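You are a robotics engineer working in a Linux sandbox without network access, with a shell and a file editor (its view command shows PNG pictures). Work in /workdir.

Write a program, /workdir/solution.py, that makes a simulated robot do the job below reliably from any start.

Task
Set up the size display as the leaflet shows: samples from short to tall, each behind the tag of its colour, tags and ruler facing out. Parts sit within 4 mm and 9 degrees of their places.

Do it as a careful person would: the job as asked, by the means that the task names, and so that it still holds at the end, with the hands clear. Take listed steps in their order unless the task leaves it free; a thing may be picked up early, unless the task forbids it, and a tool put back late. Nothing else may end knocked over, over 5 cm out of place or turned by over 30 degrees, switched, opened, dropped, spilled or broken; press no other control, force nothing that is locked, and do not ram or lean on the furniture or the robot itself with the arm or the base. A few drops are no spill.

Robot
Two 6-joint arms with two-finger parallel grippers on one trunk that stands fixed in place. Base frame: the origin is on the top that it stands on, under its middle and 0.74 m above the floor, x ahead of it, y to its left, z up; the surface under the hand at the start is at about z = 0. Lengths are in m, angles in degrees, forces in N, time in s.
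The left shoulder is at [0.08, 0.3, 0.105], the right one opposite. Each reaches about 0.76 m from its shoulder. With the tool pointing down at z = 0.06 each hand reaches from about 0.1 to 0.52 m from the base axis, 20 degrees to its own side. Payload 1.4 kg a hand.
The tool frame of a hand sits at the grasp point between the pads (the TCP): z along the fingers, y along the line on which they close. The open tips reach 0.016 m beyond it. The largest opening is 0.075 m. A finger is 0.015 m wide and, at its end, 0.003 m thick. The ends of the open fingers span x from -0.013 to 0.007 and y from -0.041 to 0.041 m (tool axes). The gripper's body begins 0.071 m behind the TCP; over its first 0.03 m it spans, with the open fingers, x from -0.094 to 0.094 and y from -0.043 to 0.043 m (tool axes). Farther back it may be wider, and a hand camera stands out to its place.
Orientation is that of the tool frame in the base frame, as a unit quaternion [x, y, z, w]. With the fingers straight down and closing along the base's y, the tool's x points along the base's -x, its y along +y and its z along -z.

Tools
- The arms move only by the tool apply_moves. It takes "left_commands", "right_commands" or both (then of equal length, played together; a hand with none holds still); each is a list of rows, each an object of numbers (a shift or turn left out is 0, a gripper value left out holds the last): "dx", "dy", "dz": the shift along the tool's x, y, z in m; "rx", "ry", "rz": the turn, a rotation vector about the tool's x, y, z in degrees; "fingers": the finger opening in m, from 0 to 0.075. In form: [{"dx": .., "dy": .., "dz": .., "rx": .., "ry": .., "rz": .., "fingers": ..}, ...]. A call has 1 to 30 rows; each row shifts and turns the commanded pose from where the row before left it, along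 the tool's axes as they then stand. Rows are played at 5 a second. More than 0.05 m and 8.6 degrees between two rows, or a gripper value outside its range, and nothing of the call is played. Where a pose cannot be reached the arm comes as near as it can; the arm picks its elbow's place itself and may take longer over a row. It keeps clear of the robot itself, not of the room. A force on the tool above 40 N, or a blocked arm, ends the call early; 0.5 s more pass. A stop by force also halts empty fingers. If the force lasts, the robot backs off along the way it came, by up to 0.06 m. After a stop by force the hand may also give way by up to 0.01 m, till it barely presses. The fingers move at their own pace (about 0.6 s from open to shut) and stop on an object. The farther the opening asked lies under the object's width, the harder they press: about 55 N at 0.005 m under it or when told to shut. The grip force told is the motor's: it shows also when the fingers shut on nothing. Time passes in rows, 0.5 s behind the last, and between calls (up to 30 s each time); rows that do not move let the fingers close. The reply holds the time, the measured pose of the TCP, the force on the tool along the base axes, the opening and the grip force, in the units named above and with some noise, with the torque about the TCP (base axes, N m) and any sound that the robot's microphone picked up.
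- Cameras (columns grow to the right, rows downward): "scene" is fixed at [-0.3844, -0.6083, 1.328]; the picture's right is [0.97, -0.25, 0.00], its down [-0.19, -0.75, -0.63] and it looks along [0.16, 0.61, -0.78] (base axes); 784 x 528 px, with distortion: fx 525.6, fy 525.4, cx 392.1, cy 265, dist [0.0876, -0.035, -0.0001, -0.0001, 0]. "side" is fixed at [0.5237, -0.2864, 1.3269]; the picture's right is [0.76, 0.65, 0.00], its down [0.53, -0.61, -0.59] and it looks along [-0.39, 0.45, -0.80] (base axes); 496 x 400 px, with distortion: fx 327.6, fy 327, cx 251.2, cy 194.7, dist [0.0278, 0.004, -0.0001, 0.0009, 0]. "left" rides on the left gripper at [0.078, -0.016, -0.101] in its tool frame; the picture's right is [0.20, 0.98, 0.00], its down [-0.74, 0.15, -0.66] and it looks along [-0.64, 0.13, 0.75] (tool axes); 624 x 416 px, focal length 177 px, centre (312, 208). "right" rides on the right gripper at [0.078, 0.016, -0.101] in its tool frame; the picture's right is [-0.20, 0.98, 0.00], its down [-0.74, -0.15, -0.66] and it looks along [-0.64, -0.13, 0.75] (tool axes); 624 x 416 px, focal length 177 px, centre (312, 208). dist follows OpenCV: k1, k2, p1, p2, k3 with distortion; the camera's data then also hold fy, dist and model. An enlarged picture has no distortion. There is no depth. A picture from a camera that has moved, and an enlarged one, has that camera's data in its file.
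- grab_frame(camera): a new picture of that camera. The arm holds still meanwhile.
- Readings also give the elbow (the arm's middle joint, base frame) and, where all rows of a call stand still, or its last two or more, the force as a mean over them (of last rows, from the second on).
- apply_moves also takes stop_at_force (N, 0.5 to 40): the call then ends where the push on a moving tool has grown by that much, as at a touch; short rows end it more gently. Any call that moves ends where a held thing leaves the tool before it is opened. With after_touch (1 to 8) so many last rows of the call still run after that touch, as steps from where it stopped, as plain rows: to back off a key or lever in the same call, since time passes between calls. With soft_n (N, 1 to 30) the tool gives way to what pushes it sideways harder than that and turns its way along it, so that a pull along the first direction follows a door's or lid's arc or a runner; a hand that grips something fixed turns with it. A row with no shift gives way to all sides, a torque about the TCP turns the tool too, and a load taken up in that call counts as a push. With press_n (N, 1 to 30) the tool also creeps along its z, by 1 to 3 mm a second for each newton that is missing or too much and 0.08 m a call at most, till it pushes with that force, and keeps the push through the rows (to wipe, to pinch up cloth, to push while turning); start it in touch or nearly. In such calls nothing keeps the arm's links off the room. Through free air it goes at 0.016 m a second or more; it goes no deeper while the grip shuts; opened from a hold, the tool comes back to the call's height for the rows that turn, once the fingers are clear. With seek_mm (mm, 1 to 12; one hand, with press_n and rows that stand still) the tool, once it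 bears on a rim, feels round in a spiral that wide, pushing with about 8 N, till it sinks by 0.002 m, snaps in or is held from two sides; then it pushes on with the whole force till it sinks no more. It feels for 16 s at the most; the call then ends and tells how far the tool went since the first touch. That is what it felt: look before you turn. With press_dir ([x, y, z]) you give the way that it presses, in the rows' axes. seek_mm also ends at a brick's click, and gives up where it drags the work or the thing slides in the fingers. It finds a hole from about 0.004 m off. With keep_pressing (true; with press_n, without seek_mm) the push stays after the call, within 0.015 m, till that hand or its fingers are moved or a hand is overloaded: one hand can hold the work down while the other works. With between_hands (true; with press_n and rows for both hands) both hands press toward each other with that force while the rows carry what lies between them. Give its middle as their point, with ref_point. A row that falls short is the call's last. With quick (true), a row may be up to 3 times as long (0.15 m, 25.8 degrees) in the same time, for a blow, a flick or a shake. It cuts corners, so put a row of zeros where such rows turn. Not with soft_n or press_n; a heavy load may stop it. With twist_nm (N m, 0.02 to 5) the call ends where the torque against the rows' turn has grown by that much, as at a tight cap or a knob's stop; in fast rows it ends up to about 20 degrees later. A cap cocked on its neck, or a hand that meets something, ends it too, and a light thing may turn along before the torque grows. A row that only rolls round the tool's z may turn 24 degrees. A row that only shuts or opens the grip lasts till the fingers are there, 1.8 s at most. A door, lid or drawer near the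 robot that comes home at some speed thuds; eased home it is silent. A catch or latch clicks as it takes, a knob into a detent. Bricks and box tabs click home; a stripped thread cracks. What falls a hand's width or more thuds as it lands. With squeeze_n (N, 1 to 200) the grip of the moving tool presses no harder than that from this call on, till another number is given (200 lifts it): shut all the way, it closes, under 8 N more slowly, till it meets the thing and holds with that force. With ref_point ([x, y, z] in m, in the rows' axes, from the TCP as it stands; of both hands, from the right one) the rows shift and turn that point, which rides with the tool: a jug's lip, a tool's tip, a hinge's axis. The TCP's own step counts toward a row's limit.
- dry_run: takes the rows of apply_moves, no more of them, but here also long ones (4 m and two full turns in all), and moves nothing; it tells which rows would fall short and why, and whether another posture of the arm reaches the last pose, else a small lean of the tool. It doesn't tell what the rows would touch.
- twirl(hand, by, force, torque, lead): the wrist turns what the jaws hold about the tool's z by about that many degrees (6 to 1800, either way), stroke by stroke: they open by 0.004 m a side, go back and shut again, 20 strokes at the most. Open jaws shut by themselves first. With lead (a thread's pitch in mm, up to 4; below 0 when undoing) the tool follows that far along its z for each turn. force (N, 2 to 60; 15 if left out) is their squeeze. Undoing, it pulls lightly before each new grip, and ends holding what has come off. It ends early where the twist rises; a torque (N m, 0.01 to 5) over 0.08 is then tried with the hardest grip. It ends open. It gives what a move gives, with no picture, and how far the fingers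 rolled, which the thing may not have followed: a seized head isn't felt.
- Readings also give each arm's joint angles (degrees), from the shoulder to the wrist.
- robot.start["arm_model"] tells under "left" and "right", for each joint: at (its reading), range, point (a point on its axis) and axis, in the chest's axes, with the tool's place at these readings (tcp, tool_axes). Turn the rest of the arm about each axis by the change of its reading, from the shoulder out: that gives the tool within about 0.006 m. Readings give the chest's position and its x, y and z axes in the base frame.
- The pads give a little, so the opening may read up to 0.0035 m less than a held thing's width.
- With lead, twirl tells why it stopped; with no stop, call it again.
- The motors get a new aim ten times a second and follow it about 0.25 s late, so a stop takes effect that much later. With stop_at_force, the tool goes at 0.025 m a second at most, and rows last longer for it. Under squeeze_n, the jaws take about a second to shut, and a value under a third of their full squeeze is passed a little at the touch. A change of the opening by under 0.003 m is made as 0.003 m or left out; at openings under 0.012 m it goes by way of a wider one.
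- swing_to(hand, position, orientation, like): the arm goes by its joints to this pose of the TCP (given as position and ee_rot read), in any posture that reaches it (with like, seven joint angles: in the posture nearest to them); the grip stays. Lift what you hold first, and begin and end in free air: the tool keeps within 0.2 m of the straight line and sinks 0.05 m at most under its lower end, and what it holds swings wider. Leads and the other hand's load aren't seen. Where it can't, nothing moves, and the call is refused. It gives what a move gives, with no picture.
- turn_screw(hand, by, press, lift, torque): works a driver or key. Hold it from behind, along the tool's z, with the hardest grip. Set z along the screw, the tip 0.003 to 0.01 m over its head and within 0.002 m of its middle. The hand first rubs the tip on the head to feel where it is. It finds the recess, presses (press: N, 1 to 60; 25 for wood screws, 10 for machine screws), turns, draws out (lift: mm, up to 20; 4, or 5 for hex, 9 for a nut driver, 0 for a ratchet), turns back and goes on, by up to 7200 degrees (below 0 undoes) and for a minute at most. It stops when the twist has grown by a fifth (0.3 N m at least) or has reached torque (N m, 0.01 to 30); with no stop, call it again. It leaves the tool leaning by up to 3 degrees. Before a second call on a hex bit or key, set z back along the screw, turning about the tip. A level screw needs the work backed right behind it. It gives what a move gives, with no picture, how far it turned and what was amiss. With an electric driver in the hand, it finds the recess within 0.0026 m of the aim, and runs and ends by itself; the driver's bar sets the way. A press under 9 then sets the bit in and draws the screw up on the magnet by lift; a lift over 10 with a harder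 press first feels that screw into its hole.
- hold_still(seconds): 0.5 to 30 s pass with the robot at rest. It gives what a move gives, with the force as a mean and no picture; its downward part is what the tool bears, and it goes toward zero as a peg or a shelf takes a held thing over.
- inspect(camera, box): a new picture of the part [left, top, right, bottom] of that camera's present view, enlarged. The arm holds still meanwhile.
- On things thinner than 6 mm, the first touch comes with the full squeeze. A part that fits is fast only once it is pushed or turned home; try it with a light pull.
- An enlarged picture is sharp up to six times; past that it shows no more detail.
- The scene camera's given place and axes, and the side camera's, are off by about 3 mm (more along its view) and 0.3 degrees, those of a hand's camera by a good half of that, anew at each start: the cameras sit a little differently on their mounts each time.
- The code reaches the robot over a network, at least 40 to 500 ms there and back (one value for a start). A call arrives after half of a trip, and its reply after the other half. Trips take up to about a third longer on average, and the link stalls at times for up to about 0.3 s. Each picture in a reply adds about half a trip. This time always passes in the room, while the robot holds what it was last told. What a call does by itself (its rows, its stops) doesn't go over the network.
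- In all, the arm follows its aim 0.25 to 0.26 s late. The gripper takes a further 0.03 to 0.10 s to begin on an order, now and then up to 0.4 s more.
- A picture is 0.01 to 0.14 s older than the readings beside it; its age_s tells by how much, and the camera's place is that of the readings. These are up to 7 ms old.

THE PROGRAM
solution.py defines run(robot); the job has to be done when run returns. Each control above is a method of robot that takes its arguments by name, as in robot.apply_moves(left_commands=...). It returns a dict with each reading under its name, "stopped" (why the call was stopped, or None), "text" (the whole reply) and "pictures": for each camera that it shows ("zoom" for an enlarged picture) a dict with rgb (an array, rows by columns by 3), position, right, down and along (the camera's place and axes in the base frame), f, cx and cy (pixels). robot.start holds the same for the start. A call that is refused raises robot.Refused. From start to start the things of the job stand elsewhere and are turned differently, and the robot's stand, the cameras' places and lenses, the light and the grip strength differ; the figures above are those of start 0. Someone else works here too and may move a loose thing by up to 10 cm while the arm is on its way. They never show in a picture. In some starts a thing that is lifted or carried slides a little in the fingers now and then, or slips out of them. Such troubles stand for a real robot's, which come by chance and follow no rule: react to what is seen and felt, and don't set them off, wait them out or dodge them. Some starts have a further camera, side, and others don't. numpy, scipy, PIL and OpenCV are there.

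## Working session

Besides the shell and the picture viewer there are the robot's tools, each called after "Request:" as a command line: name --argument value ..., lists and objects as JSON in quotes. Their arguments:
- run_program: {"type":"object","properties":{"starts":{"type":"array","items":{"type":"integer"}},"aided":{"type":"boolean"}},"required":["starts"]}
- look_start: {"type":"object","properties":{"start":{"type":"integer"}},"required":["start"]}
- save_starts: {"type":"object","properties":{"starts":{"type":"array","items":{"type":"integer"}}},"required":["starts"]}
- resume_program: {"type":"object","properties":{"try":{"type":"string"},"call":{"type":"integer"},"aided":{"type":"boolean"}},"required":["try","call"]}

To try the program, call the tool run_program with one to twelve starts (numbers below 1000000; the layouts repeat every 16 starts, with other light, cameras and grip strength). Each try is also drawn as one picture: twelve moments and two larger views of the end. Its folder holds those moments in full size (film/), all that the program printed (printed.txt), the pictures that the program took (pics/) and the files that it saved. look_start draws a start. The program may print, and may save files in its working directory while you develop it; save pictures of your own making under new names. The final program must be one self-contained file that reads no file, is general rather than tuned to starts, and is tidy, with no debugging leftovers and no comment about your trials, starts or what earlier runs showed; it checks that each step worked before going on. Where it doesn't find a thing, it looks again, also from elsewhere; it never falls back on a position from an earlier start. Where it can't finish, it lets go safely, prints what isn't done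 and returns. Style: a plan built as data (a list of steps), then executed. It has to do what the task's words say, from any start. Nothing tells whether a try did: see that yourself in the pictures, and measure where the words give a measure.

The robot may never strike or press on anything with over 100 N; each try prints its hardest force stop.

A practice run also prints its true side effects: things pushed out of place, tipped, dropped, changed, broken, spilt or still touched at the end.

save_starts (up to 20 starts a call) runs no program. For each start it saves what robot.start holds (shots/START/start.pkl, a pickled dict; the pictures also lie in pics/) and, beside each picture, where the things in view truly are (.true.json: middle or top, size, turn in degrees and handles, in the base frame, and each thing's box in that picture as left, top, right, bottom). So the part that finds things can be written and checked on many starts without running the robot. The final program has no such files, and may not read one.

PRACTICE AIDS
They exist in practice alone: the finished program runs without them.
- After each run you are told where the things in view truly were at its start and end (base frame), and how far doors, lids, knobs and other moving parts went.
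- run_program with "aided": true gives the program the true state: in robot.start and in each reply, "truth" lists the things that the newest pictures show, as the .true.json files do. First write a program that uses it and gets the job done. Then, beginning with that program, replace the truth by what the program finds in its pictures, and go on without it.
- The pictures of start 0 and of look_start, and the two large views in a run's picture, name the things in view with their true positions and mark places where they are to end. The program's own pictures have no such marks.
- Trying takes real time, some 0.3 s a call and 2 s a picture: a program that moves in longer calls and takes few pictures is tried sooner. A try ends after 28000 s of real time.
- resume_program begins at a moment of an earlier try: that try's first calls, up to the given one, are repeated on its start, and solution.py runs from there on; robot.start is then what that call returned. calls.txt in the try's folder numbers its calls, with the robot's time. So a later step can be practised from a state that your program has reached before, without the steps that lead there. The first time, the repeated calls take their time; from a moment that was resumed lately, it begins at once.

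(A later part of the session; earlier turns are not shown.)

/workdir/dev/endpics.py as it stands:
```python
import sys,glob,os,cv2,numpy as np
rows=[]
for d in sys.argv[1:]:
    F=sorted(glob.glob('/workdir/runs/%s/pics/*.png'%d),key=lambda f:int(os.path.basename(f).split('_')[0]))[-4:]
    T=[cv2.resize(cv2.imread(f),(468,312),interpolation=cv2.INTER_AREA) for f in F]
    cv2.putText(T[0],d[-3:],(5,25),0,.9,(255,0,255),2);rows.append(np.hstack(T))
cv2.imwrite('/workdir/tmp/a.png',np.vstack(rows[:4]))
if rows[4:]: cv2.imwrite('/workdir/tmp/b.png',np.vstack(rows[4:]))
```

View /workdir/tmp/a.png

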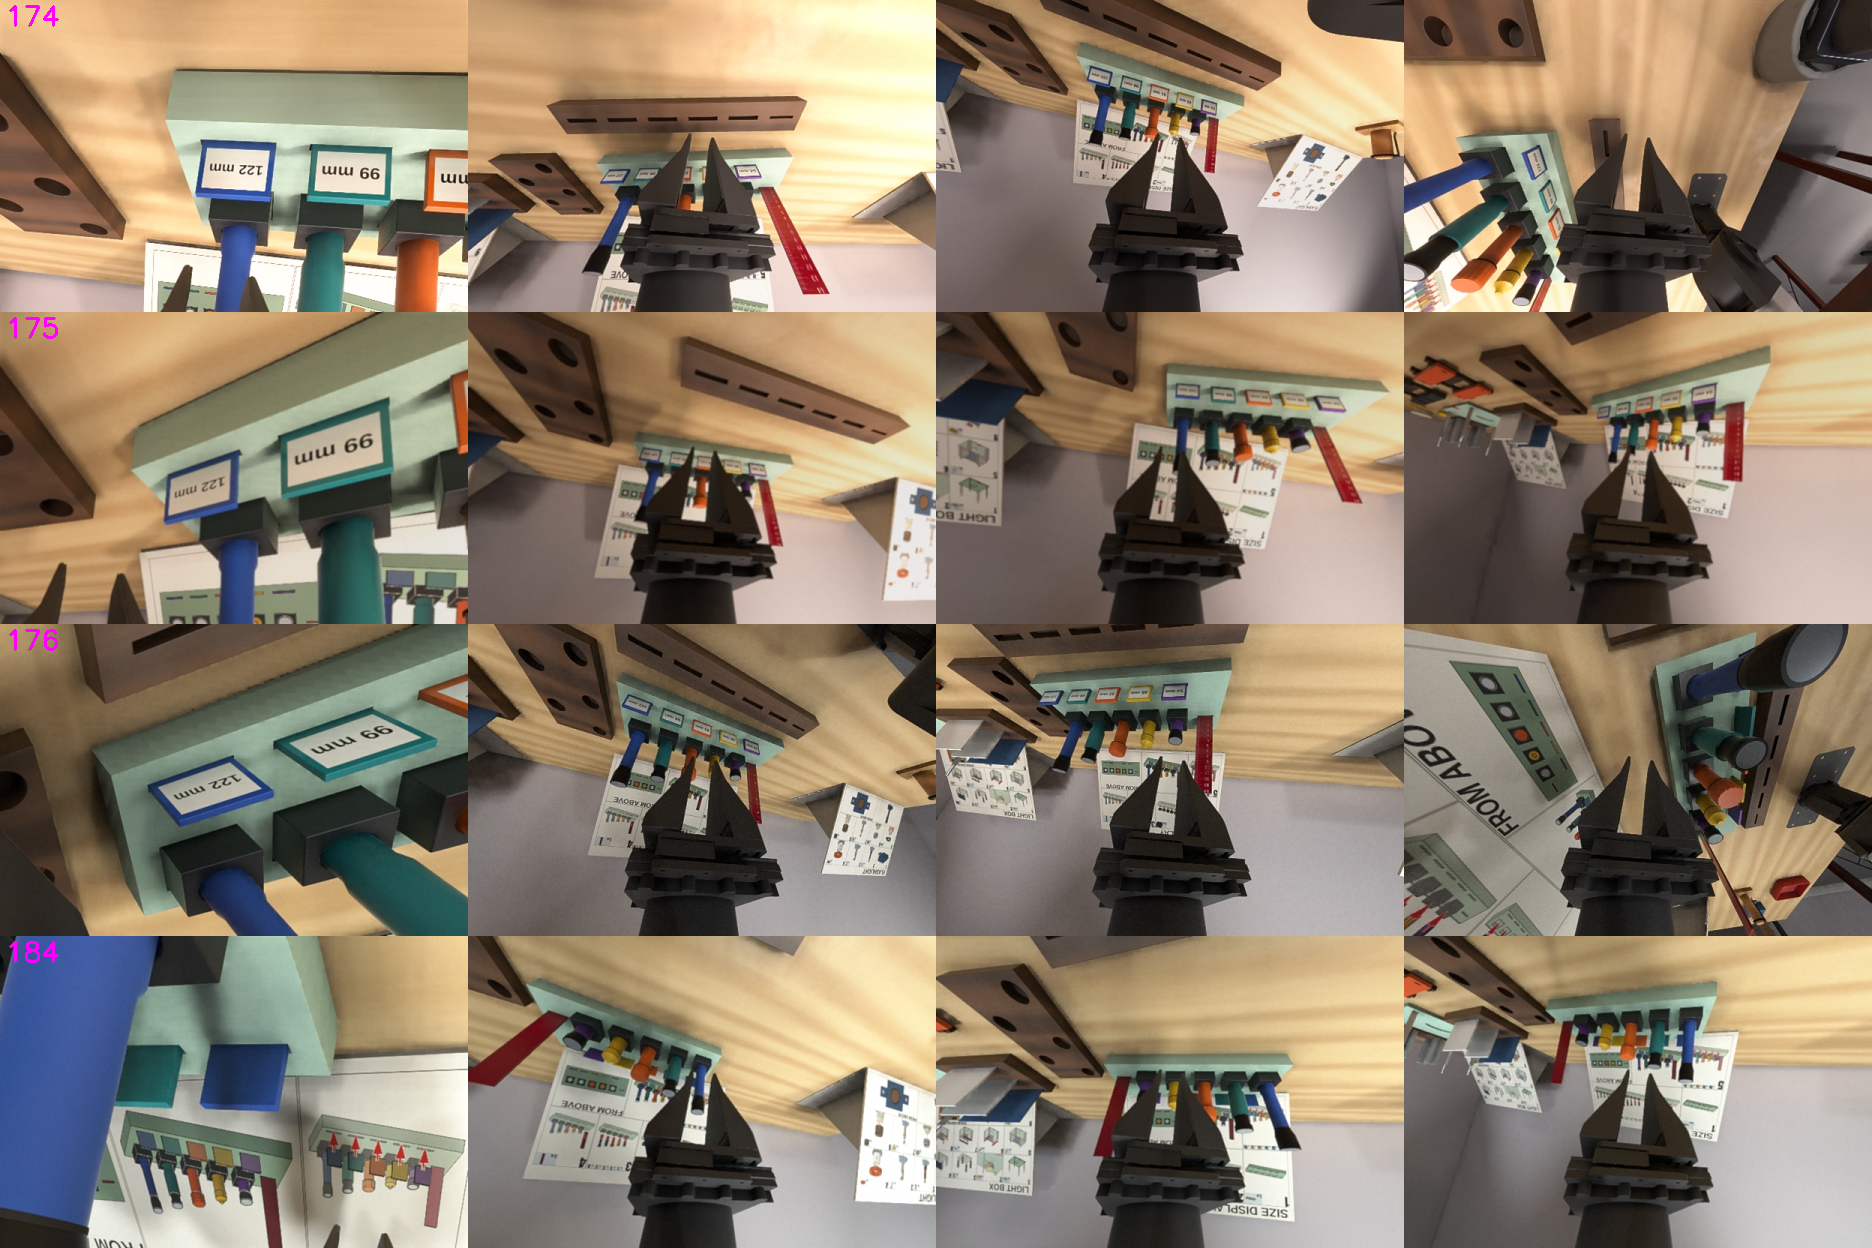

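View /workdir/tmp/b.png

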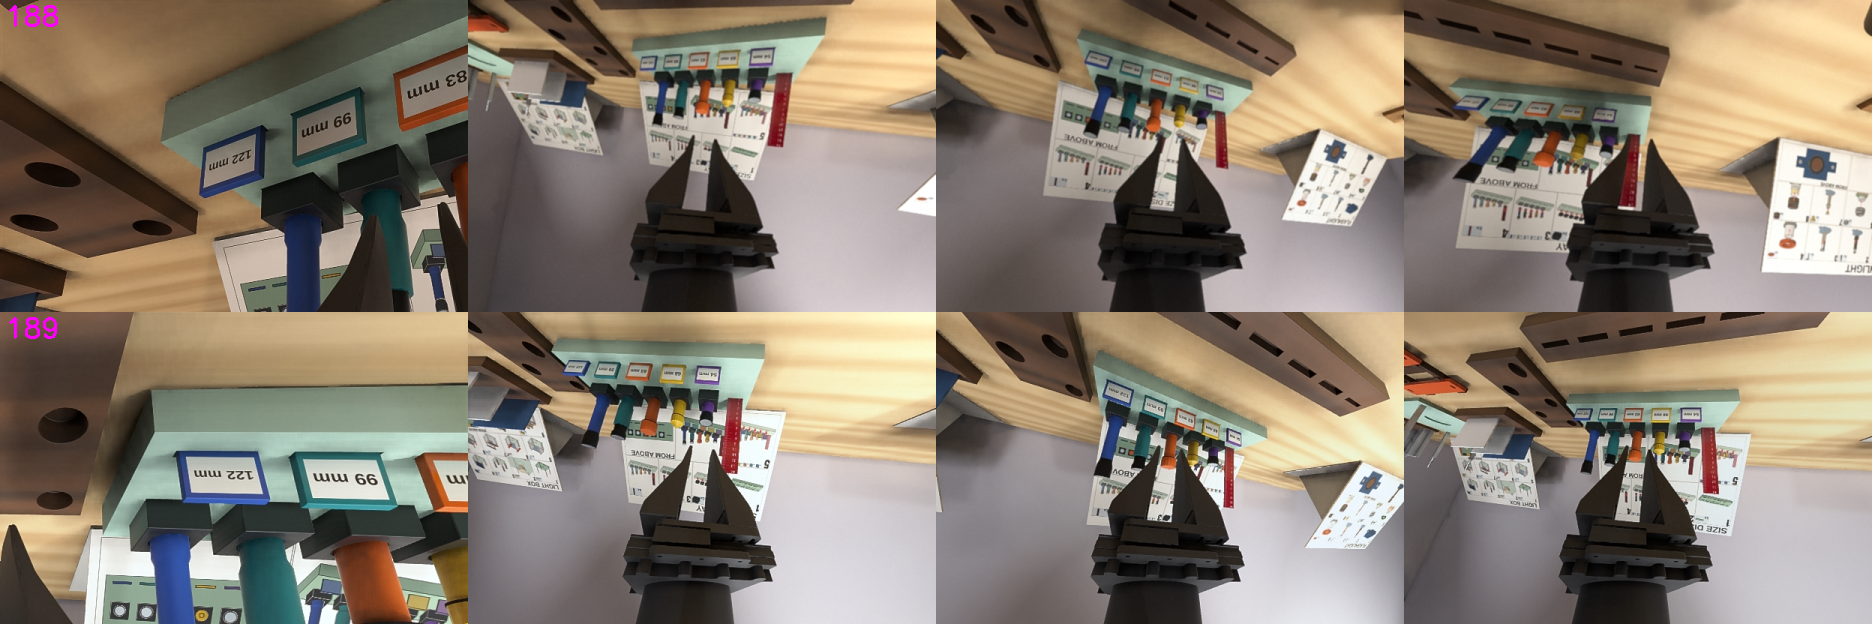

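Request:
run_program --starts '[177,178,179,180,181,182,183,185,186,187]'

```text
start 177: the program ran to its end; ended at 1680 s after 991 calls; force stops 0; side effects: none; picture: runs/031_start177/film.png
truly, at the start (base frame, m): display board middle [0.332, 0.163, 0.014], turned -92.0 degrees; short ruler middle [0.218, 0.257, 0.087], turned -87.0 degrees; plinth middle [0.299, 0.47, 0.014], turned 0.0 degrees; key light middle [0.156, 0.129, 0.027], turned -115.0 degrees; size tag middle [0.229, 0.048, 0.032], turned -87.0 degrees; plinth middle [0.259, 0.381, 0.014], turned -133.0 degrees; pill capsule middle [0.439, 0.05, 0.034], turned 150.0 degrees; size tag middle [0.22, 0.207, 0.032], turned -87.0 degrees; plinth middle [0.486, 0.405, 0.014], turned -150.0 degrees; match case middle [0.104, 0.029, 0.042], turned 151.0 degrees; size tag middle [0.232, -0.005, 0.032], turned -87.0 degrees; plinth middle [0.458, 0.484, 0.014], turned -67.0 degrees; monocular middle [0.16, -0.067, 0.05], turned -153.0 degrees; size tag middle [0.223, 0.154, 0.032], turned -87.0 degrees; penlight middle [0.308, -0.122, 0.066], turned -108.0 degrees; size tag middle [0.226, 0.101, 0.032], turned -87.0 degrees
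truly, at the end (base frame, m): display board middle [0.332, 0.162, 0.014], turned -92.0 degrees; short ruler middle [0.359, 0.296, 0.09], turned -92.0 degrees; plinth middle [0.354, 0.247, 0.034], turned -92.0 degrees; key light middle [0.353, 0.248, 0.057], turned -28.0 degrees; size tag middle [0.294, 0.248, 0.036], turned -92.0 degrees; plinth middle [0.35, 0.141, 0.034], turned 178.0 degrees; pill capsule middle [0.352, 0.195, 0.064], turned 148.0 degrees; size tag middle [0.292, 0.195, 0.036], turned -92.0 degrees; plinth middle [0.347, 0.034, 0.034], turned 88.0 degrees; match case middle [0.35, 0.142, 0.072], turned 149.0 degrees; size tag middle [0.291, 0.142, 0.036], turned -92.0 degrees; plinth middle [0.349, 0.088, 0.034], turned 178.0 degrees; monocular middle [0.349, 0.089, 0.08], turned -171.0 degrees; size tag middle [0.289, 0.09, 0.036], turned -92.0 degrees; plinth middle [0.352, 0.194, 0.034], turned -2.0 degrees; penlight middle [0.347, 0.034, 0.091], turned -66.0 degrees
Placing: plinth 1.
Placing: plinth 2.
Placing: plinth 3.
Placing: plinth 4.
Placing: plinth 5.
Placing: key light.
Placing: pill capsule.
Placing: match case.
Placing: monocular.
Placing: penlight.
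Placing: ruler.
Placing: key light's tag.
Placing: pill capsule's tag.
Placing: match case's tag.
Placing: monocular's tag.
Recovering, as the monocular's tag did not go in.
Placing: penlight's tag.
Recovering, as the penlight's tag did not go in.
Recovering, as the penlight's tag did not go in.

start 178: the program ran to its end; ended at 1877 s after 986 calls; force stops 0; side effects: none; picture: runs/031_start178/film.png
truly, at the start (base frame, m): display board middle [0.374, 0.176, 0.014], turned 87.0 degrees; short ruler middle [0.257, 0.329, 0.087], turned -88.0 degrees; plinth middle [0.152, 0.174, 0.014], turned 48.0 degrees; key light middle [0.477, 0.031, 0.027], turned -130.0 degrees; size tag middle [0.263, 0.12, 0.032], turned -88.0 degrees; plinth middle [0.329, 0.488, 0.014], turned 97.0 degrees; pill capsule middle [0.178, 0.064, 0.034], turned 22.0 degrees; size tag middle [0.256, 0.279, 0.032], turned -88.0 degrees; plinth middle [0.418, 0.46, 0.014], turned 125.0 degrees; match case middle [0.197, -0.068, 0.042], turned 7.0 degrees; size tag middle [0.265, 0.068, 0.032], turned -88.0 degrees; plinth middle [0.238, 0.405, 0.014], turned -54.0 degrees; monocular middle [0.503, -0.108, 0.05], turned -122.0 degrees; size tag middle [0.258, 0.226, 0.032], turned -88.0 degrees; penlight middle [0.355, -0.045, 0.066], turned -90.0 degrees; size tag middle [0.261, 0.173, 0.032], turned -88.0 degrees
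truly, at the end (base frame, m): display board middle [0.41, 0.239, 0.014], turned 87.0 degrees; short ruler middle [0.383, 0.105, 0.091], turned 87.0 degrees; plinth middle [0.393, 0.315, 0.034], turned 87.0 degrees; key light middle [0.385, 0.156, 0.057], turned -164.0 degrees; size tag middle [0.446, 0.152, 0.036], turned 87.0 degrees; plinth middle [0.385, 0.156, 0.034], turned -3.0 degrees; pill capsule middle [0.387, 0.209, 0.064], turned 138.0 degrees; size tag middle [0.448, 0.206, 0.036], turned 87.0 degrees; plinth middle [0.388, 0.209, 0.034], turned -93.0 degrees; match case middle [0.39, 0.262, 0.072], turned -11.0 degrees; size tag middle [0.451, 0.259, 0.036], turned 87.0 degrees; plinth middle [0.391, 0.262, 0.034], turned -93.0 degrees; monocular middle [0.393, 0.315, 0.08], turned -111.0 degrees; size tag middle [0.454, 0.311, 0.036], turned 87.0 degrees; plinth middle [0.396, 0.367, 0.034], turned -3.0 degrees; penlight middle [0.396, 0.366, 0.091], turned 41.0 degrees
Placing: plinth 1.
Recovering, as the display board is not where it was.
Placing: plinth 2.
Placing: plinth 3.
Placing: plinth 4.
Placing: plinth 5.
Placing: key light.
Placing: pill capsule.
Placing: match case.
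Placing: monocular.
Placing: penlight.
Placing: ruler.
Placing: key light's tag.
Placing: pill capsule's tag.
Placing: match case's tag.
Placing: monocular's tag.
Placing: penlight's tag.

start 179: the program ran to its end; ended at 2816 s after 1908 calls; force stops 0; side effects: none; picture: runs/031_start179/film.png
truly, at the start (base frame, m): display board middle [0.342, 0.284, 0.014], turned 83.0 degrees; short ruler middle [0.153, 0.359, 0.087], turned -85.0 degrees; plinth middle [-0.022, 0.228, 0.014], turned -86.0 degrees; key light middle [0.223, -0.098, 0.027], turned -168.0 degrees; size tag middle [0.168, 0.15, 0.032], turned -85.0 degrees; plinth middle [0.447, 0.491, 0.014], turned 22.0 degrees; pill capsule middle [0.23, 0.178, 0.034], turned -25.0 degrees; size tag middle [0.155, 0.309, 0.032], turned -85.0 degrees; plinth middle [0.049, 0.455, 0.014], turned -159.0 degrees; match case middle [0.235, 0.111, 0.042], turned -3.0 degrees; size tag middle [0.173, 0.097, 0.032], turned -85.0 degrees; plinth middle [0.134, 0.511, 0.014], turned -149.0 degrees; monocular middle [0.112, -0.054, 0.05], turned -123.0 degrees; size tag middle [0.16, 0.256, 0.032], turned -85.0 degrees; plinth middle [0.312, 0.488, 0.014], turned -6.0 degrees; penlight middle [0.251, 0.018, 0.066], turned -90.0 degrees
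truly, at the end (base frame, m): display board middle [0.342, 0.284, 0.014], turned 83.0 degrees; short ruler middle [0.306, 0.152, 0.091], turned 83.0 degrees; plinth middle [0.331, 0.36, 0.034], turned 83.0 degrees; key light middle [0.312, 0.203, 0.057], turned -85.0 degrees; size tag middle [0.372, 0.195, 0.036], turned 83.0 degrees; plinth middle [0.337, 0.412, 0.034], turned -7.0 degrees; pill capsule middle [0.318, 0.256, 0.064], turned -33.0 degrees; size tag middle [0.379, 0.248, 0.036], turned 83.0 degrees; plinth middle [0.325, 0.307, 0.034], turned -7.0 degrees; match case middle [0.325, 0.306, 0.072], turned -71.0 degrees; size tag middle [0.385, 0.3, 0.036], turned 83.0 degrees; plinth middle [0.312, 0.203, 0.034], turned 83.0 degrees; monocular middle [0.331, 0.36, 0.08], turned 49.0 degrees; size tag middle [0.391, 0.353, 0.036], turned 83.0 degrees; plinth middle [0.318, 0.255, 0.034], turned -7.0 degrees; penlight middle [0.337, 0.412, 0.091], turned 37.0 degrees
Placing: plinth 1.
Placing: plinth 2.
Placing: plinth 3.
Placing: plinth 4.
Recovering, as the left arm would meet the robot's body.
Recovering, as the left hand did not get to its place.
Recovering, as the left hand did not get to its place.
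Recovering, as the left hand did not get to its place.
Recovering, as the left hand did not get to its place.
Recovering, as the left hand did not get to its place.
Placing: plinth 5.
Recovering, as the plinth is not where it was.
Placing: plinth 5.
Placing: key light.
Placing: pill capsule.
Placing: match case.
Placing: monocular.
Placing: ruler.
Placing: key light's tag.
Placing: pill capsule's tag.
Placing: match case's tag.
Placing: monocular's tag.
Placing: penlight's tag.
Placing: plinth 5.
Placing: penlight.

start 180: the program ran to its end; ended at 1636 s after 937 calls; force stops 0; side effects: none; picture: runs/031_start180/film.png
truly, at the start (base frame, m): display board middle [0.375, 0.28, 0.014], turned -91.0 degrees; short ruler middle [0.24, 0.423, 0.087], turned -88.0 degrees; plinth middle [0.339, 0.585, 0.014], turned 21.0 degrees; key light middle [0.366, -0.066, 0.027], turned 58.0 degrees; size tag middle [0.245, 0.214, 0.032], turned -88.0 degrees; plinth middle [0.438, 0.592, 0.014], turned 155.0 degrees; pill capsule middle [0.092, 0.107, 0.034], turned 40.0 degrees; size tag middle [0.24, 0.373, 0.032], turned -88.0 degrees; plinth middle [0.463, 0.701, 0.014], turned -8.0 degrees; match case middle [0.133, 0.232, 0.042], turned 118.0 degrees; size tag middle [0.246, 0.161, 0.032], turned -88.0 degrees; plinth middle [0.189, 0.666, 0.014], turned -58.0 degrees; monocular middle [0.295, -0.083, 0.05], turned -75.0 degrees; size tag middle [0.242, 0.32, 0.032], turned -88.0 degrees; plinth middle [0.477, 0.511, 0.014], turned -129.0 degrees; penlight middle [0.328, 0.064, 0.066], turned -81.0 degrees
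truly, at the end (base frame, m): display board middle [0.375, 0.28, 0.014], turned -91.0 degrees; short ruler middle [0.396, 0.415, 0.091], turned -91.0 degrees; plinth middle [0.395, 0.311, 0.034], turned -91.0 degrees; key light middle [0.395, 0.363, 0.057], turned -93.0 degrees; size tag middle [0.336, 0.365, 0.036], turned -91.0 degrees; plinth middle [0.395, 0.258, 0.034], turned 0.0 degrees; pill capsule middle [0.395, 0.31, 0.064], turned -20.0 degrees; size tag middle [0.336, 0.311, 0.036], turned -91.0 degrees; plinth middle [0.393, 0.152, 0.034], turned 179.0 degrees; match case middle [0.395, 0.258, 0.072], turned 27.0 degrees; size tag middle [0.335, 0.258, 0.036], turned -91.0 degrees; plinth middle [0.396, 0.364, 0.034], turned -1.0 degrees; monocular middle [0.393, 0.205, 0.08], turned -121.0 degrees; size tag middle [0.334, 0.206, 0.036], turned -90.0 degrees; plinth middle [0.394, 0.205, 0.034], turned 89.0 degrees; penlight middle [0.393, 0.152, 0.091], turned -97.0 degrees
Placing: plinth 1.
Placing: plinth 2.
Placing: plinth 3.
Placing: plinth 4.
Placing: plinth 5.
Placing: key light.
Placing: pill capsule.
Placing: match case.
Placing: monocular.
Placing: penlight.
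Placing: ruler.
Placing: key light's tag.
Placing: pill capsule's tag.
Placing: match case's tag.
Placing: monocular's tag.
Recovering, as the monocular's tag did not go in.
Placing: penlight's tag.

start 181: the program ran to its end; ended at 1674 s after 991 calls; force stops 0; side effects: none; picture: runs/031_start181/film.png
truly, at the start (base frame, m): display board middle [0.33, 0.04, 0.014], turned -83.0 degrees; short ruler middle [0.207, 0.165, 0.087], turned -90.0 degrees; plinth middle [0.15, 0.364, 0.014], turned 26.0 degrees; key light middle [0.157, -0.172, 0.027], turned -156.0 degrees; size tag middle [0.205, -0.044, 0.032], turned -90.0 degrees; plinth middle [0.114, 0.141, 0.014], turned 172.0 degrees; pill capsule middle [0.454, -0.284, 0.034], turned 127.0 degrees; size tag middle [0.205, 0.115, 0.032], turned -90.0 degrees; plinth middle [0.349, 0.26, 0.014], turned -37.0 degrees; match case middle [0.087, -0.04, 0.042], turned 68.0 degrees; size tag middle [0.205, -0.097, 0.032], turned -90.0 degrees; plinth middle [0.42, 0.285, 0.014], turned 80.0 degrees; monocular middle [0.116, -0.112, 0.05], turned -30.0 degrees; size tag middle [0.205, 0.062, 0.032], turned -90.0 degrees; plinth middle [0.338, 0.366, 0.014], turned 39.0 degrees; penlight middle [0.305, -0.195, 0.066], turned -90.0 degrees
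truly, at the end (base frame, m): display board middle [0.33, 0.04, 0.014], turned -83.0 degrees; short ruler middle [0.334, 0.176, 0.091], turned -83.0 degrees; plinth middle [0.364, -0.084, 0.034], turned -173.0 degrees; key light middle [0.339, 0.126, 0.057], turned 121.0 degrees; size tag middle [0.28, 0.119, 0.036], turned -83.0 degrees; plinth middle [0.357, -0.032, 0.034], turned 97.0 degrees; pill capsule middle [0.346, 0.074, 0.064], turned -106.0 degrees; size tag middle [0.286, 0.067, 0.036], turned -83.0 degrees; plinth middle [0.346, 0.074, 0.034], turned -83.0 degrees; match case middle [0.351, 0.023, 0.072], turned -14.0 degrees; size tag middle [0.292, 0.015, 0.036], turned -83.0 degrees; plinth middle [0.351, 0.022, 0.034], turned -83.0 degrees; monocular middle [0.357, -0.032, 0.08], turned 22.0 degrees; size tag middle [0.298, -0.037, 0.036], turned -83.0 degrees; plinth middle [0.339, 0.126, 0.034], turned 7.0 degrees; penlight middle [0.363, -0.085, 0.091], turned -37.0 degrees
Placing: plinth 1.
Placing: plinth 2.
Placing: plinth 3.
Placing: plinth 4.
Placing: plinth 5.
Placing: key light.
Placing: pill capsule.
Placing: match case.
Placing: monocular.
Placing: penlight.
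Placing: ruler.
Placing: key light's tag.
Placing: pill capsule's tag.
Placing: match case's tag.
Placing: monocular's tag.
Placing: penlight's tag.
Recovering, as the penlight's tag did not go in.

start 182: the program ran to its end; ended at 1472 s after 934 calls; force stops 0; side effects: none; picture: runs/031_start182/film.png
truly, at the start (base frame, m): display board middle [0.44, 0.294, 0.014], turned -99.0 degrees; short ruler middle [0.312, 0.39, 0.087], turned -88.0 degrees; plinth middle [0.275, 0.694, 0.014], turned -135.0 degrees; key light middle [0.305, -0.073, 0.027], turned 106.0 degrees; size tag middle [0.316, 0.181, 0.032], turned -88.0 degrees; plinth middle [0.088, 0.453, 0.014], turned 157.0 degrees; pill capsule middle [0.486, -0.031, 0.034], turned 30.0 degrees; size tag middle [0.311, 0.34, 0.032], turned -88.0 degrees; plinth middle [0.373, 0.53, 0.014], turned 1.0 degrees; match case middle [0.229, 0.161, 0.042], turned 37.0 degrees; size tag middle [0.317, 0.128, 0.032], turned -88.0 degrees; plinth middle [0.559, 0.563, 0.014], turned -91.0 degrees; monocular middle [0.095, 0.084, 0.05], turned 61.0 degrees; size tag middle [0.313, 0.287, 0.032], turned -88.0 degrees; plinth middle [0.349, 0.605, 0.014], turned -159.0 degrees; penlight middle [0.34, 0.054, 0.066], turned -87.0 degrees
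truly, at the end (base frame, m): display board middle [0.44, 0.294, 0.014], turned -99.0 degrees; short ruler middle [0.483, 0.424, 0.09], turned -99.0 degrees; plinth middle [0.447, 0.218, 0.034], turned -9.0 degrees; key light middle [0.471, 0.374, 0.057], turned -159.0 degrees; size tag middle [0.412, 0.384, 0.036], turned -99.0 degrees; plinth middle [0.456, 0.27, 0.034], turned -9.0 degrees; pill capsule middle [0.463, 0.322, 0.064], turned 170.0 degrees; size tag middle [0.404, 0.331, 0.036], turned -99.0 degrees; plinth middle [0.472, 0.375, 0.034], turned -9.0 degrees; match case middle [0.455, 0.271, 0.072], turned -3.0 degrees; size tag middle [0.397, 0.279, 0.036], turned -99.0 degrees; plinth middle [0.439, 0.165, 0.034], turned 171.0 degrees; monocular middle [0.447, 0.217, 0.08], turned 97.0 degrees; size tag middle [0.389, 0.227, 0.036], turned -98.0 degrees; plinth middle [0.464, 0.322, 0.034], turned -99.0 degrees; penlight middle [0.44, 0.165, 0.091], turned -54.0 degrees
Placing: plinth 1.
Placing: plinth 2.
Placing: plinth 3.
Placing: plinth 4.
Placing: plinth 5.
Placing: key light.
Placing: pill capsule.
Placing: match case.
Placing: monocular.
Placing: penlight.
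Placing: ruler.
Recovering, as the ruler missed its seat.
Placing: key light's tag.
Placing: pill capsule's tag.
Placing: match case's tag.
Placing: monocular's tag.
Placing: penlight's tag.

start 183: the program ran to its end; ended at 1688 s after 1006 calls; force stops 0; side effects: none; picture: runs/031_start183/film.png
truly, at the start (base frame, m): display board middle [0.417, 0.235, 0.014], turned -81.0 degrees; short ruler middle [0.234, 0.416, 0.087], turned -77.0 degrees; plinth middle [0.168, 0.265, 0.014], turned 152.0 degrees; key light middle [0.424, -0.145, 0.027], turned 138.0 degrees; size tag middle [0.281, 0.213, 0.032], turned -77.0 degrees; plinth middle [0.55, 0.461, 0.014], turned 101.0 degrees; pill capsule middle [0.136, 0.191, 0.034], turned -112.0 degrees; size tag middle [0.244, 0.367, 0.032], turned -77.0 degrees; plinth middle [0.146, 0.406, 0.014], turned 130.0 degrees; match case middle [0.23, -0.082, 0.042], turned -48.0 degrees; size tag middle [0.293, 0.161, 0.032], turned -77.0 degrees; plinth middle [0.448, 0.567, 0.014], turned 175.0 degrees; monocular middle [0.166, 0.011, 0.05], turned -43.0 degrees; size tag middle [0.256, 0.316, 0.032], turned -77.0 degrees; plinth middle [0.386, 0.515, 0.014], turned 80.0 degrees; penlight middle [0.389, -0.012, 0.066], turned -80.0 degrees
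truly, at the end (base frame, m): display board middle [0.417, 0.235, 0.014], turned -81.0 degrees; short ruler middle [0.414, 0.371, 0.091], turned -80.0 degrees; plinth middle [0.457, 0.112, 0.034], turned -171.0 degrees; key light middle [0.422, 0.321, 0.057], turned -108.0 degrees; size tag middle [0.364, 0.311, 0.036], turned -81.0 degrees; plinth middle [0.448, 0.165, 0.034], turned 9.0 degrees; pill capsule middle [0.431, 0.269, 0.064], turned -164.0 degrees; size tag middle [0.373, 0.259, 0.036], turned -81.0 degrees; plinth middle [0.44, 0.218, 0.034], turned -81.0 degrees; match case middle [0.439, 0.218, 0.072], turned -55.0 degrees; size tag middle [0.381, 0.207, 0.036], turned -81.0 degrees; plinth middle [0.431, 0.269, 0.034], turned 99.0 degrees; monocular middle [0.448, 0.165, 0.08], turned -65.0 degrees; size tag middle [0.389, 0.155, 0.036], turned -81.0 degrees; plinth middle [0.422, 0.321, 0.034], turned -81.0 degrees; penlight middle [0.457, 0.112, 0.091], turned -86.0 degrees
Placing: plinth 1.
Placing: plinth 2.
Placing: plinth 3.
Placing: plinth 4.
Recovering, as the plinth did not go in.
Placing: plinth 5.
Recovering, as the plinth did not go in.
Recovering, as the plinth did not go in.
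Recovering, as the plinth did not go in.
Placing: key light.
Placing: pill capsule.
Placing: match case.
Placing: monocular.
Placing: penlight.
Placing: ruler.
Placing: key light's tag.
Placing: pill capsule's tag.
Placing: match case's tag.
Placing: monocular's tag.
Placing: penlight's tag.

start 185: the program ran to its end; ended at 1516 s after 924 calls; force stops 0; side effects: none; picture: runs/031_start185/film.png
truly, at the start (base frame, m): display board middle [0.4, 0.33, 0.014], turned -90.0 degrees; short ruler middle [0.271, 0.538, 0.087], turned -85.0 degrees; plinth middle [0.483, 0.555, 0.014], turned 19.0 degrees; key light middle [0.483, 0.003, 0.027], turned 6.0 degrees; size tag middle [0.289, 0.33, 0.032], turned -85.0 degrees; plinth middle [0.365, 0.654, 0.014], turned -171.0 degrees; pill capsule middle [0.313, -0.032, 0.034], turned 72.0 degrees; size tag middle [0.274, 0.488, 0.032], turned -85.0 degrees; plinth middle [0.41, 0.561, 0.014], turned -94.0 degrees; match case middle [0.465, 0.084, 0.042], turned -130.0 degrees; size tag middle [0.294, 0.277, 0.032], turned -85.0 degrees; plinth middle [0.188, 0.614, 0.014], turned -133.0 degrees; monocular middle [0.493, 0.263, 0.05], turned 32.0 degrees; size tag middle [0.279, 0.436, 0.032], turned -85.0 degrees; plinth middle [0.2, 0.321, 0.014], turned 125.0 degrees; penlight middle [0.318, 0.106, 0.066], turned -80.0 degrees
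truly, at the end (base frame, m): display board middle [0.4, 0.33, 0.014], turned -90.0 degrees; short ruler middle [0.42, 0.465, 0.091], turned -90.0 degrees; plinth middle [0.419, 0.204, 0.034], turned -90.0 degrees; key light middle [0.419, 0.414, 0.057], turned 97.0 degrees; size tag middle [0.36, 0.415, 0.036], turned -90.0 degrees; plinth middle [0.419, 0.361, 0.034], turned -90.0 degrees; pill capsule middle [0.419, 0.362, 0.064], turned 57.0 degrees; size tag middle [0.361, 0.362, 0.036], turned -90.0 degrees; plinth middle [0.419, 0.256, 0.034], turned 90.0 degrees; match case middle [0.419, 0.31, 0.072], turned -131.0 degrees; size tag middle [0.36, 0.308, 0.036], turned -90.0 degrees; plinth middle [0.419, 0.414, 0.034], turned -90.0 degrees; monocular middle [0.419, 0.256, 0.08], turned 61.0 degrees; size tag middle [0.36, 0.257, 0.036], turned -90.0 degrees; plinth middle [0.419, 0.31, 0.034], turned -90.0 degrees; penlight middle [0.419, 0.204, 0.091], turned -66.0 degrees
Placing: plinth 1.
Placing: plinth 2.
Placing: plinth 3.
Placing: plinth 4.
Placing: plinth 5.
Placing: key light.
Placing: pill capsule.
Placing: match case.
Placing: monocular.
Placing: penlight.
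Placing: ruler.
Placing: key light's tag.
Placing: pill capsule's tag.
Placing: match case's tag.
Recovering, as the display board is not where it was.
Recovering, as the display board is not where it was.
Placing: monocular's tag.
Placing: penlight's tag.

start 186: the program ran to its end; ended at 1369 s after 926 calls; force stops 0; side effects: none; picture: runs/031_start186/film.png
truly, at the start (base frame, m): display board middle [0.394, 0.352, 0.014], turned -99.0 degrees; short ruler middle [0.257, 0.465, 0.087], turned -90.0 degrees; plinth middle [0.285, 0.65, 0.014], turned -75.0 degrees; key light middle [0.386, -0.005, 0.027], turned -176.0 degrees; size tag middle [0.255, 0.256, 0.032], turned -90.0 degrees; plinth middle [0.108, 0.547, 0.014], turned 51.0 degrees; pill capsule middle [0.495, 0.101, 0.034], turned 130.0 degrees; plinth middle [0.157, 0.246, 0.014], turned -63.0 degrees; match case middle [0.128, 0.128, 0.042], turned 39.0 degrees; size tag middle [0.255, 0.203, 0.032], turned -90.0 degrees; plinth middle [0.368, 0.621, 0.014], turned 21.0 degrees; monocular middle [0.572, 0.074, 0.05], turned -140.0 degrees; size tag middle [0.255, 0.362, 0.032], turned -90.0 degrees; plinth middle [0.171, 0.434, 0.014], turned 102.0 degrees; penlight middle [0.355, 0.105, 0.066], turned -90.0 degrees; size tag middle [0.255, 0.309, 0.032], turned -90.0 degrees
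truly, at the end (base frame, m): display board middle [0.394, 0.352, 0.014], turned -99.0 degrees; short ruler middle [0.433, 0.482, 0.091], turned -99.0 degrees; plinth middle [0.418, 0.38, 0.034], turned -9.0 degrees; key light middle [0.426, 0.433, 0.057], turned -110.0 degrees; size tag middle [0.367, 0.443, 0.036], turned -99.0 degrees; plinth middle [0.426, 0.433, 0.034], turned 81.0 degrees; pill capsule middle [0.418, 0.38, 0.064], turned -105.0 degrees; size tag middle [0.359, 0.391, 0.036], turned -99.0 degrees; plinth middle [0.394, 0.224, 0.034], turned -9.0 degrees; match case middle [0.409, 0.329, 0.072], turned -1.0 degrees; size tag middle [0.351, 0.338, 0.036], turned -98.0 degrees; plinth middle [0.41, 0.329, 0.034], turned 81.0 degrees; monocular middle [0.401, 0.276, 0.08], turned -105.0 degrees; size tag middle [0.343, 0.286, 0.036], turned -99.0 degrees; plinth middle [0.402, 0.276, 0.034], turned -99.0 degrees; penlight middle [0.393, 0.224, 0.091], turned -99.0 degrees
Placing: plinth 1.
Placing: plinth 2.
Placing: plinth 3.
Placing: plinth 4.
Placing: plinth 5.
Placing: key light.
Placing: pill capsule.
Placing: match case.
Placing: monocular.
Placing: penlight.
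Placing: ruler.
Placing: key light's tag.
Placing: pill capsule's tag.
Placing: match case's tag.
Placing: monocular's tag.
Placing: penlight's tag.

start 187: the program ran to its end; ended at 1686 s after 1004 calls; force stops 0; side effects: none; picture: runs/031_start187/film.png
truly, at the start (base frame, m): display board middle [0.364, 0.0, 0.014], turned -93.0 degrees; short ruler middle [0.24, 0.141, 0.087], turned -92.0 degrees; plinth middle [0.141, 0.009, 0.014], turned 127.0 degrees; key light middle [0.256, -0.376, 0.027], turned 38.0 degrees; size tag middle [0.233, -0.067, 0.032], turned -92.0 degrees; plinth middle [0.512, 0.307, 0.014], turned 142.0 degrees; pill capsule middle [0.469, -0.294, 0.034], turned 166.0 degrees; size tag middle [0.237, 0.091, 0.032], turned -92.0 degrees; plinth middle [0.414, 0.258, 0.014], turned -98.0 degrees; match case middle [0.144, -0.067, 0.042], turned -97.0 degrees; size tag middle [0.231, -0.12, 0.032], turned -92.0 degrees; plinth middle [0.213, 0.318, 0.014], turned -86.0 degrees; monocular middle [0.143, -0.177, 0.05], turned -109.0 degrees; size tag middle [0.236, 0.039, 0.032], turned -92.0 degrees; plinth middle [0.48, -0.031, 0.014], turned -85.0 degrees; penlight middle [0.355, -0.245, 0.066], turned -90.0 degrees
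truly, at the end (base frame, m): display board middle [0.364, 0.0, 0.014], turned -93.0 degrees; short ruler middle [0.39, 0.134, 0.091], turned -92.0 degrees; plinth middle [0.378, -0.128, 0.034], turned 177.0 degrees; key light middle [0.387, 0.083, 0.057], turned 171.0 degrees; size tag middle [0.327, 0.087, 0.036], turned -93.0 degrees; plinth middle [0.386, 0.03, 0.034], turned 87.0 degrees; pill capsule middle [0.386, 0.03, 0.064], turned -136.0 degrees; size tag middle [0.325, 0.033, 0.036], turned -93.0 degrees; plinth middle [0.387, 0.083, 0.034], turned 177.0 degrees; match case middle [0.382, -0.022, 0.072], turned -114.0 degrees; size tag middle [0.324, -0.02, 0.036], turned -93.0 degrees; plinth middle [0.38, -0.075, 0.034], turned -93.0 degrees; monocular middle [0.38, -0.076, 0.08], turned -35.0 degrees; size tag middle [0.321, -0.072, 0.036], turned -93.0 degrees; plinth middle [0.383, -0.023, 0.034], turned -2.0 degrees; penlight middle [0.378, -0.128, 0.091], turned -47.0 degrees
Placing: plinth 1.
Placing: plinth 2.
Placing: plinth 3.
Placing: plinth 4.
Placing: plinth 5.
Placing: key light.
Placing: pill capsule.
Placing: match case.
Placing: monocular.
Placing: penlight.
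Placing: ruler.
Placing: key light's tag.
Placing: pill capsule's tag.
Placing: match case's tag.
Placing: monocular's tag.
Placing: penlight's tag.
Recovering, as the penlight's tag did not go in.
Recovering, as the penlight's tag missed its seat.
```

```bash
cd /workdir; cmp solution.py tmp/solution_030.py && cmp solution.py runs/031_start187/solution.py && echo same; export OMP_NUM_THREADS=1; python3 dev/endpics.py 031_start177 031_start178 031_start179 031_start180 031_start181 031_start182 031_start183; cp tmp/a.png tmp/e1.png; cp tmp/b.png tmp/e2.png; python3 dev/endpics.py 031_start185 031_start186 031_start187; cp tmp/a.png tmp/e3.png
```

```text
same
```

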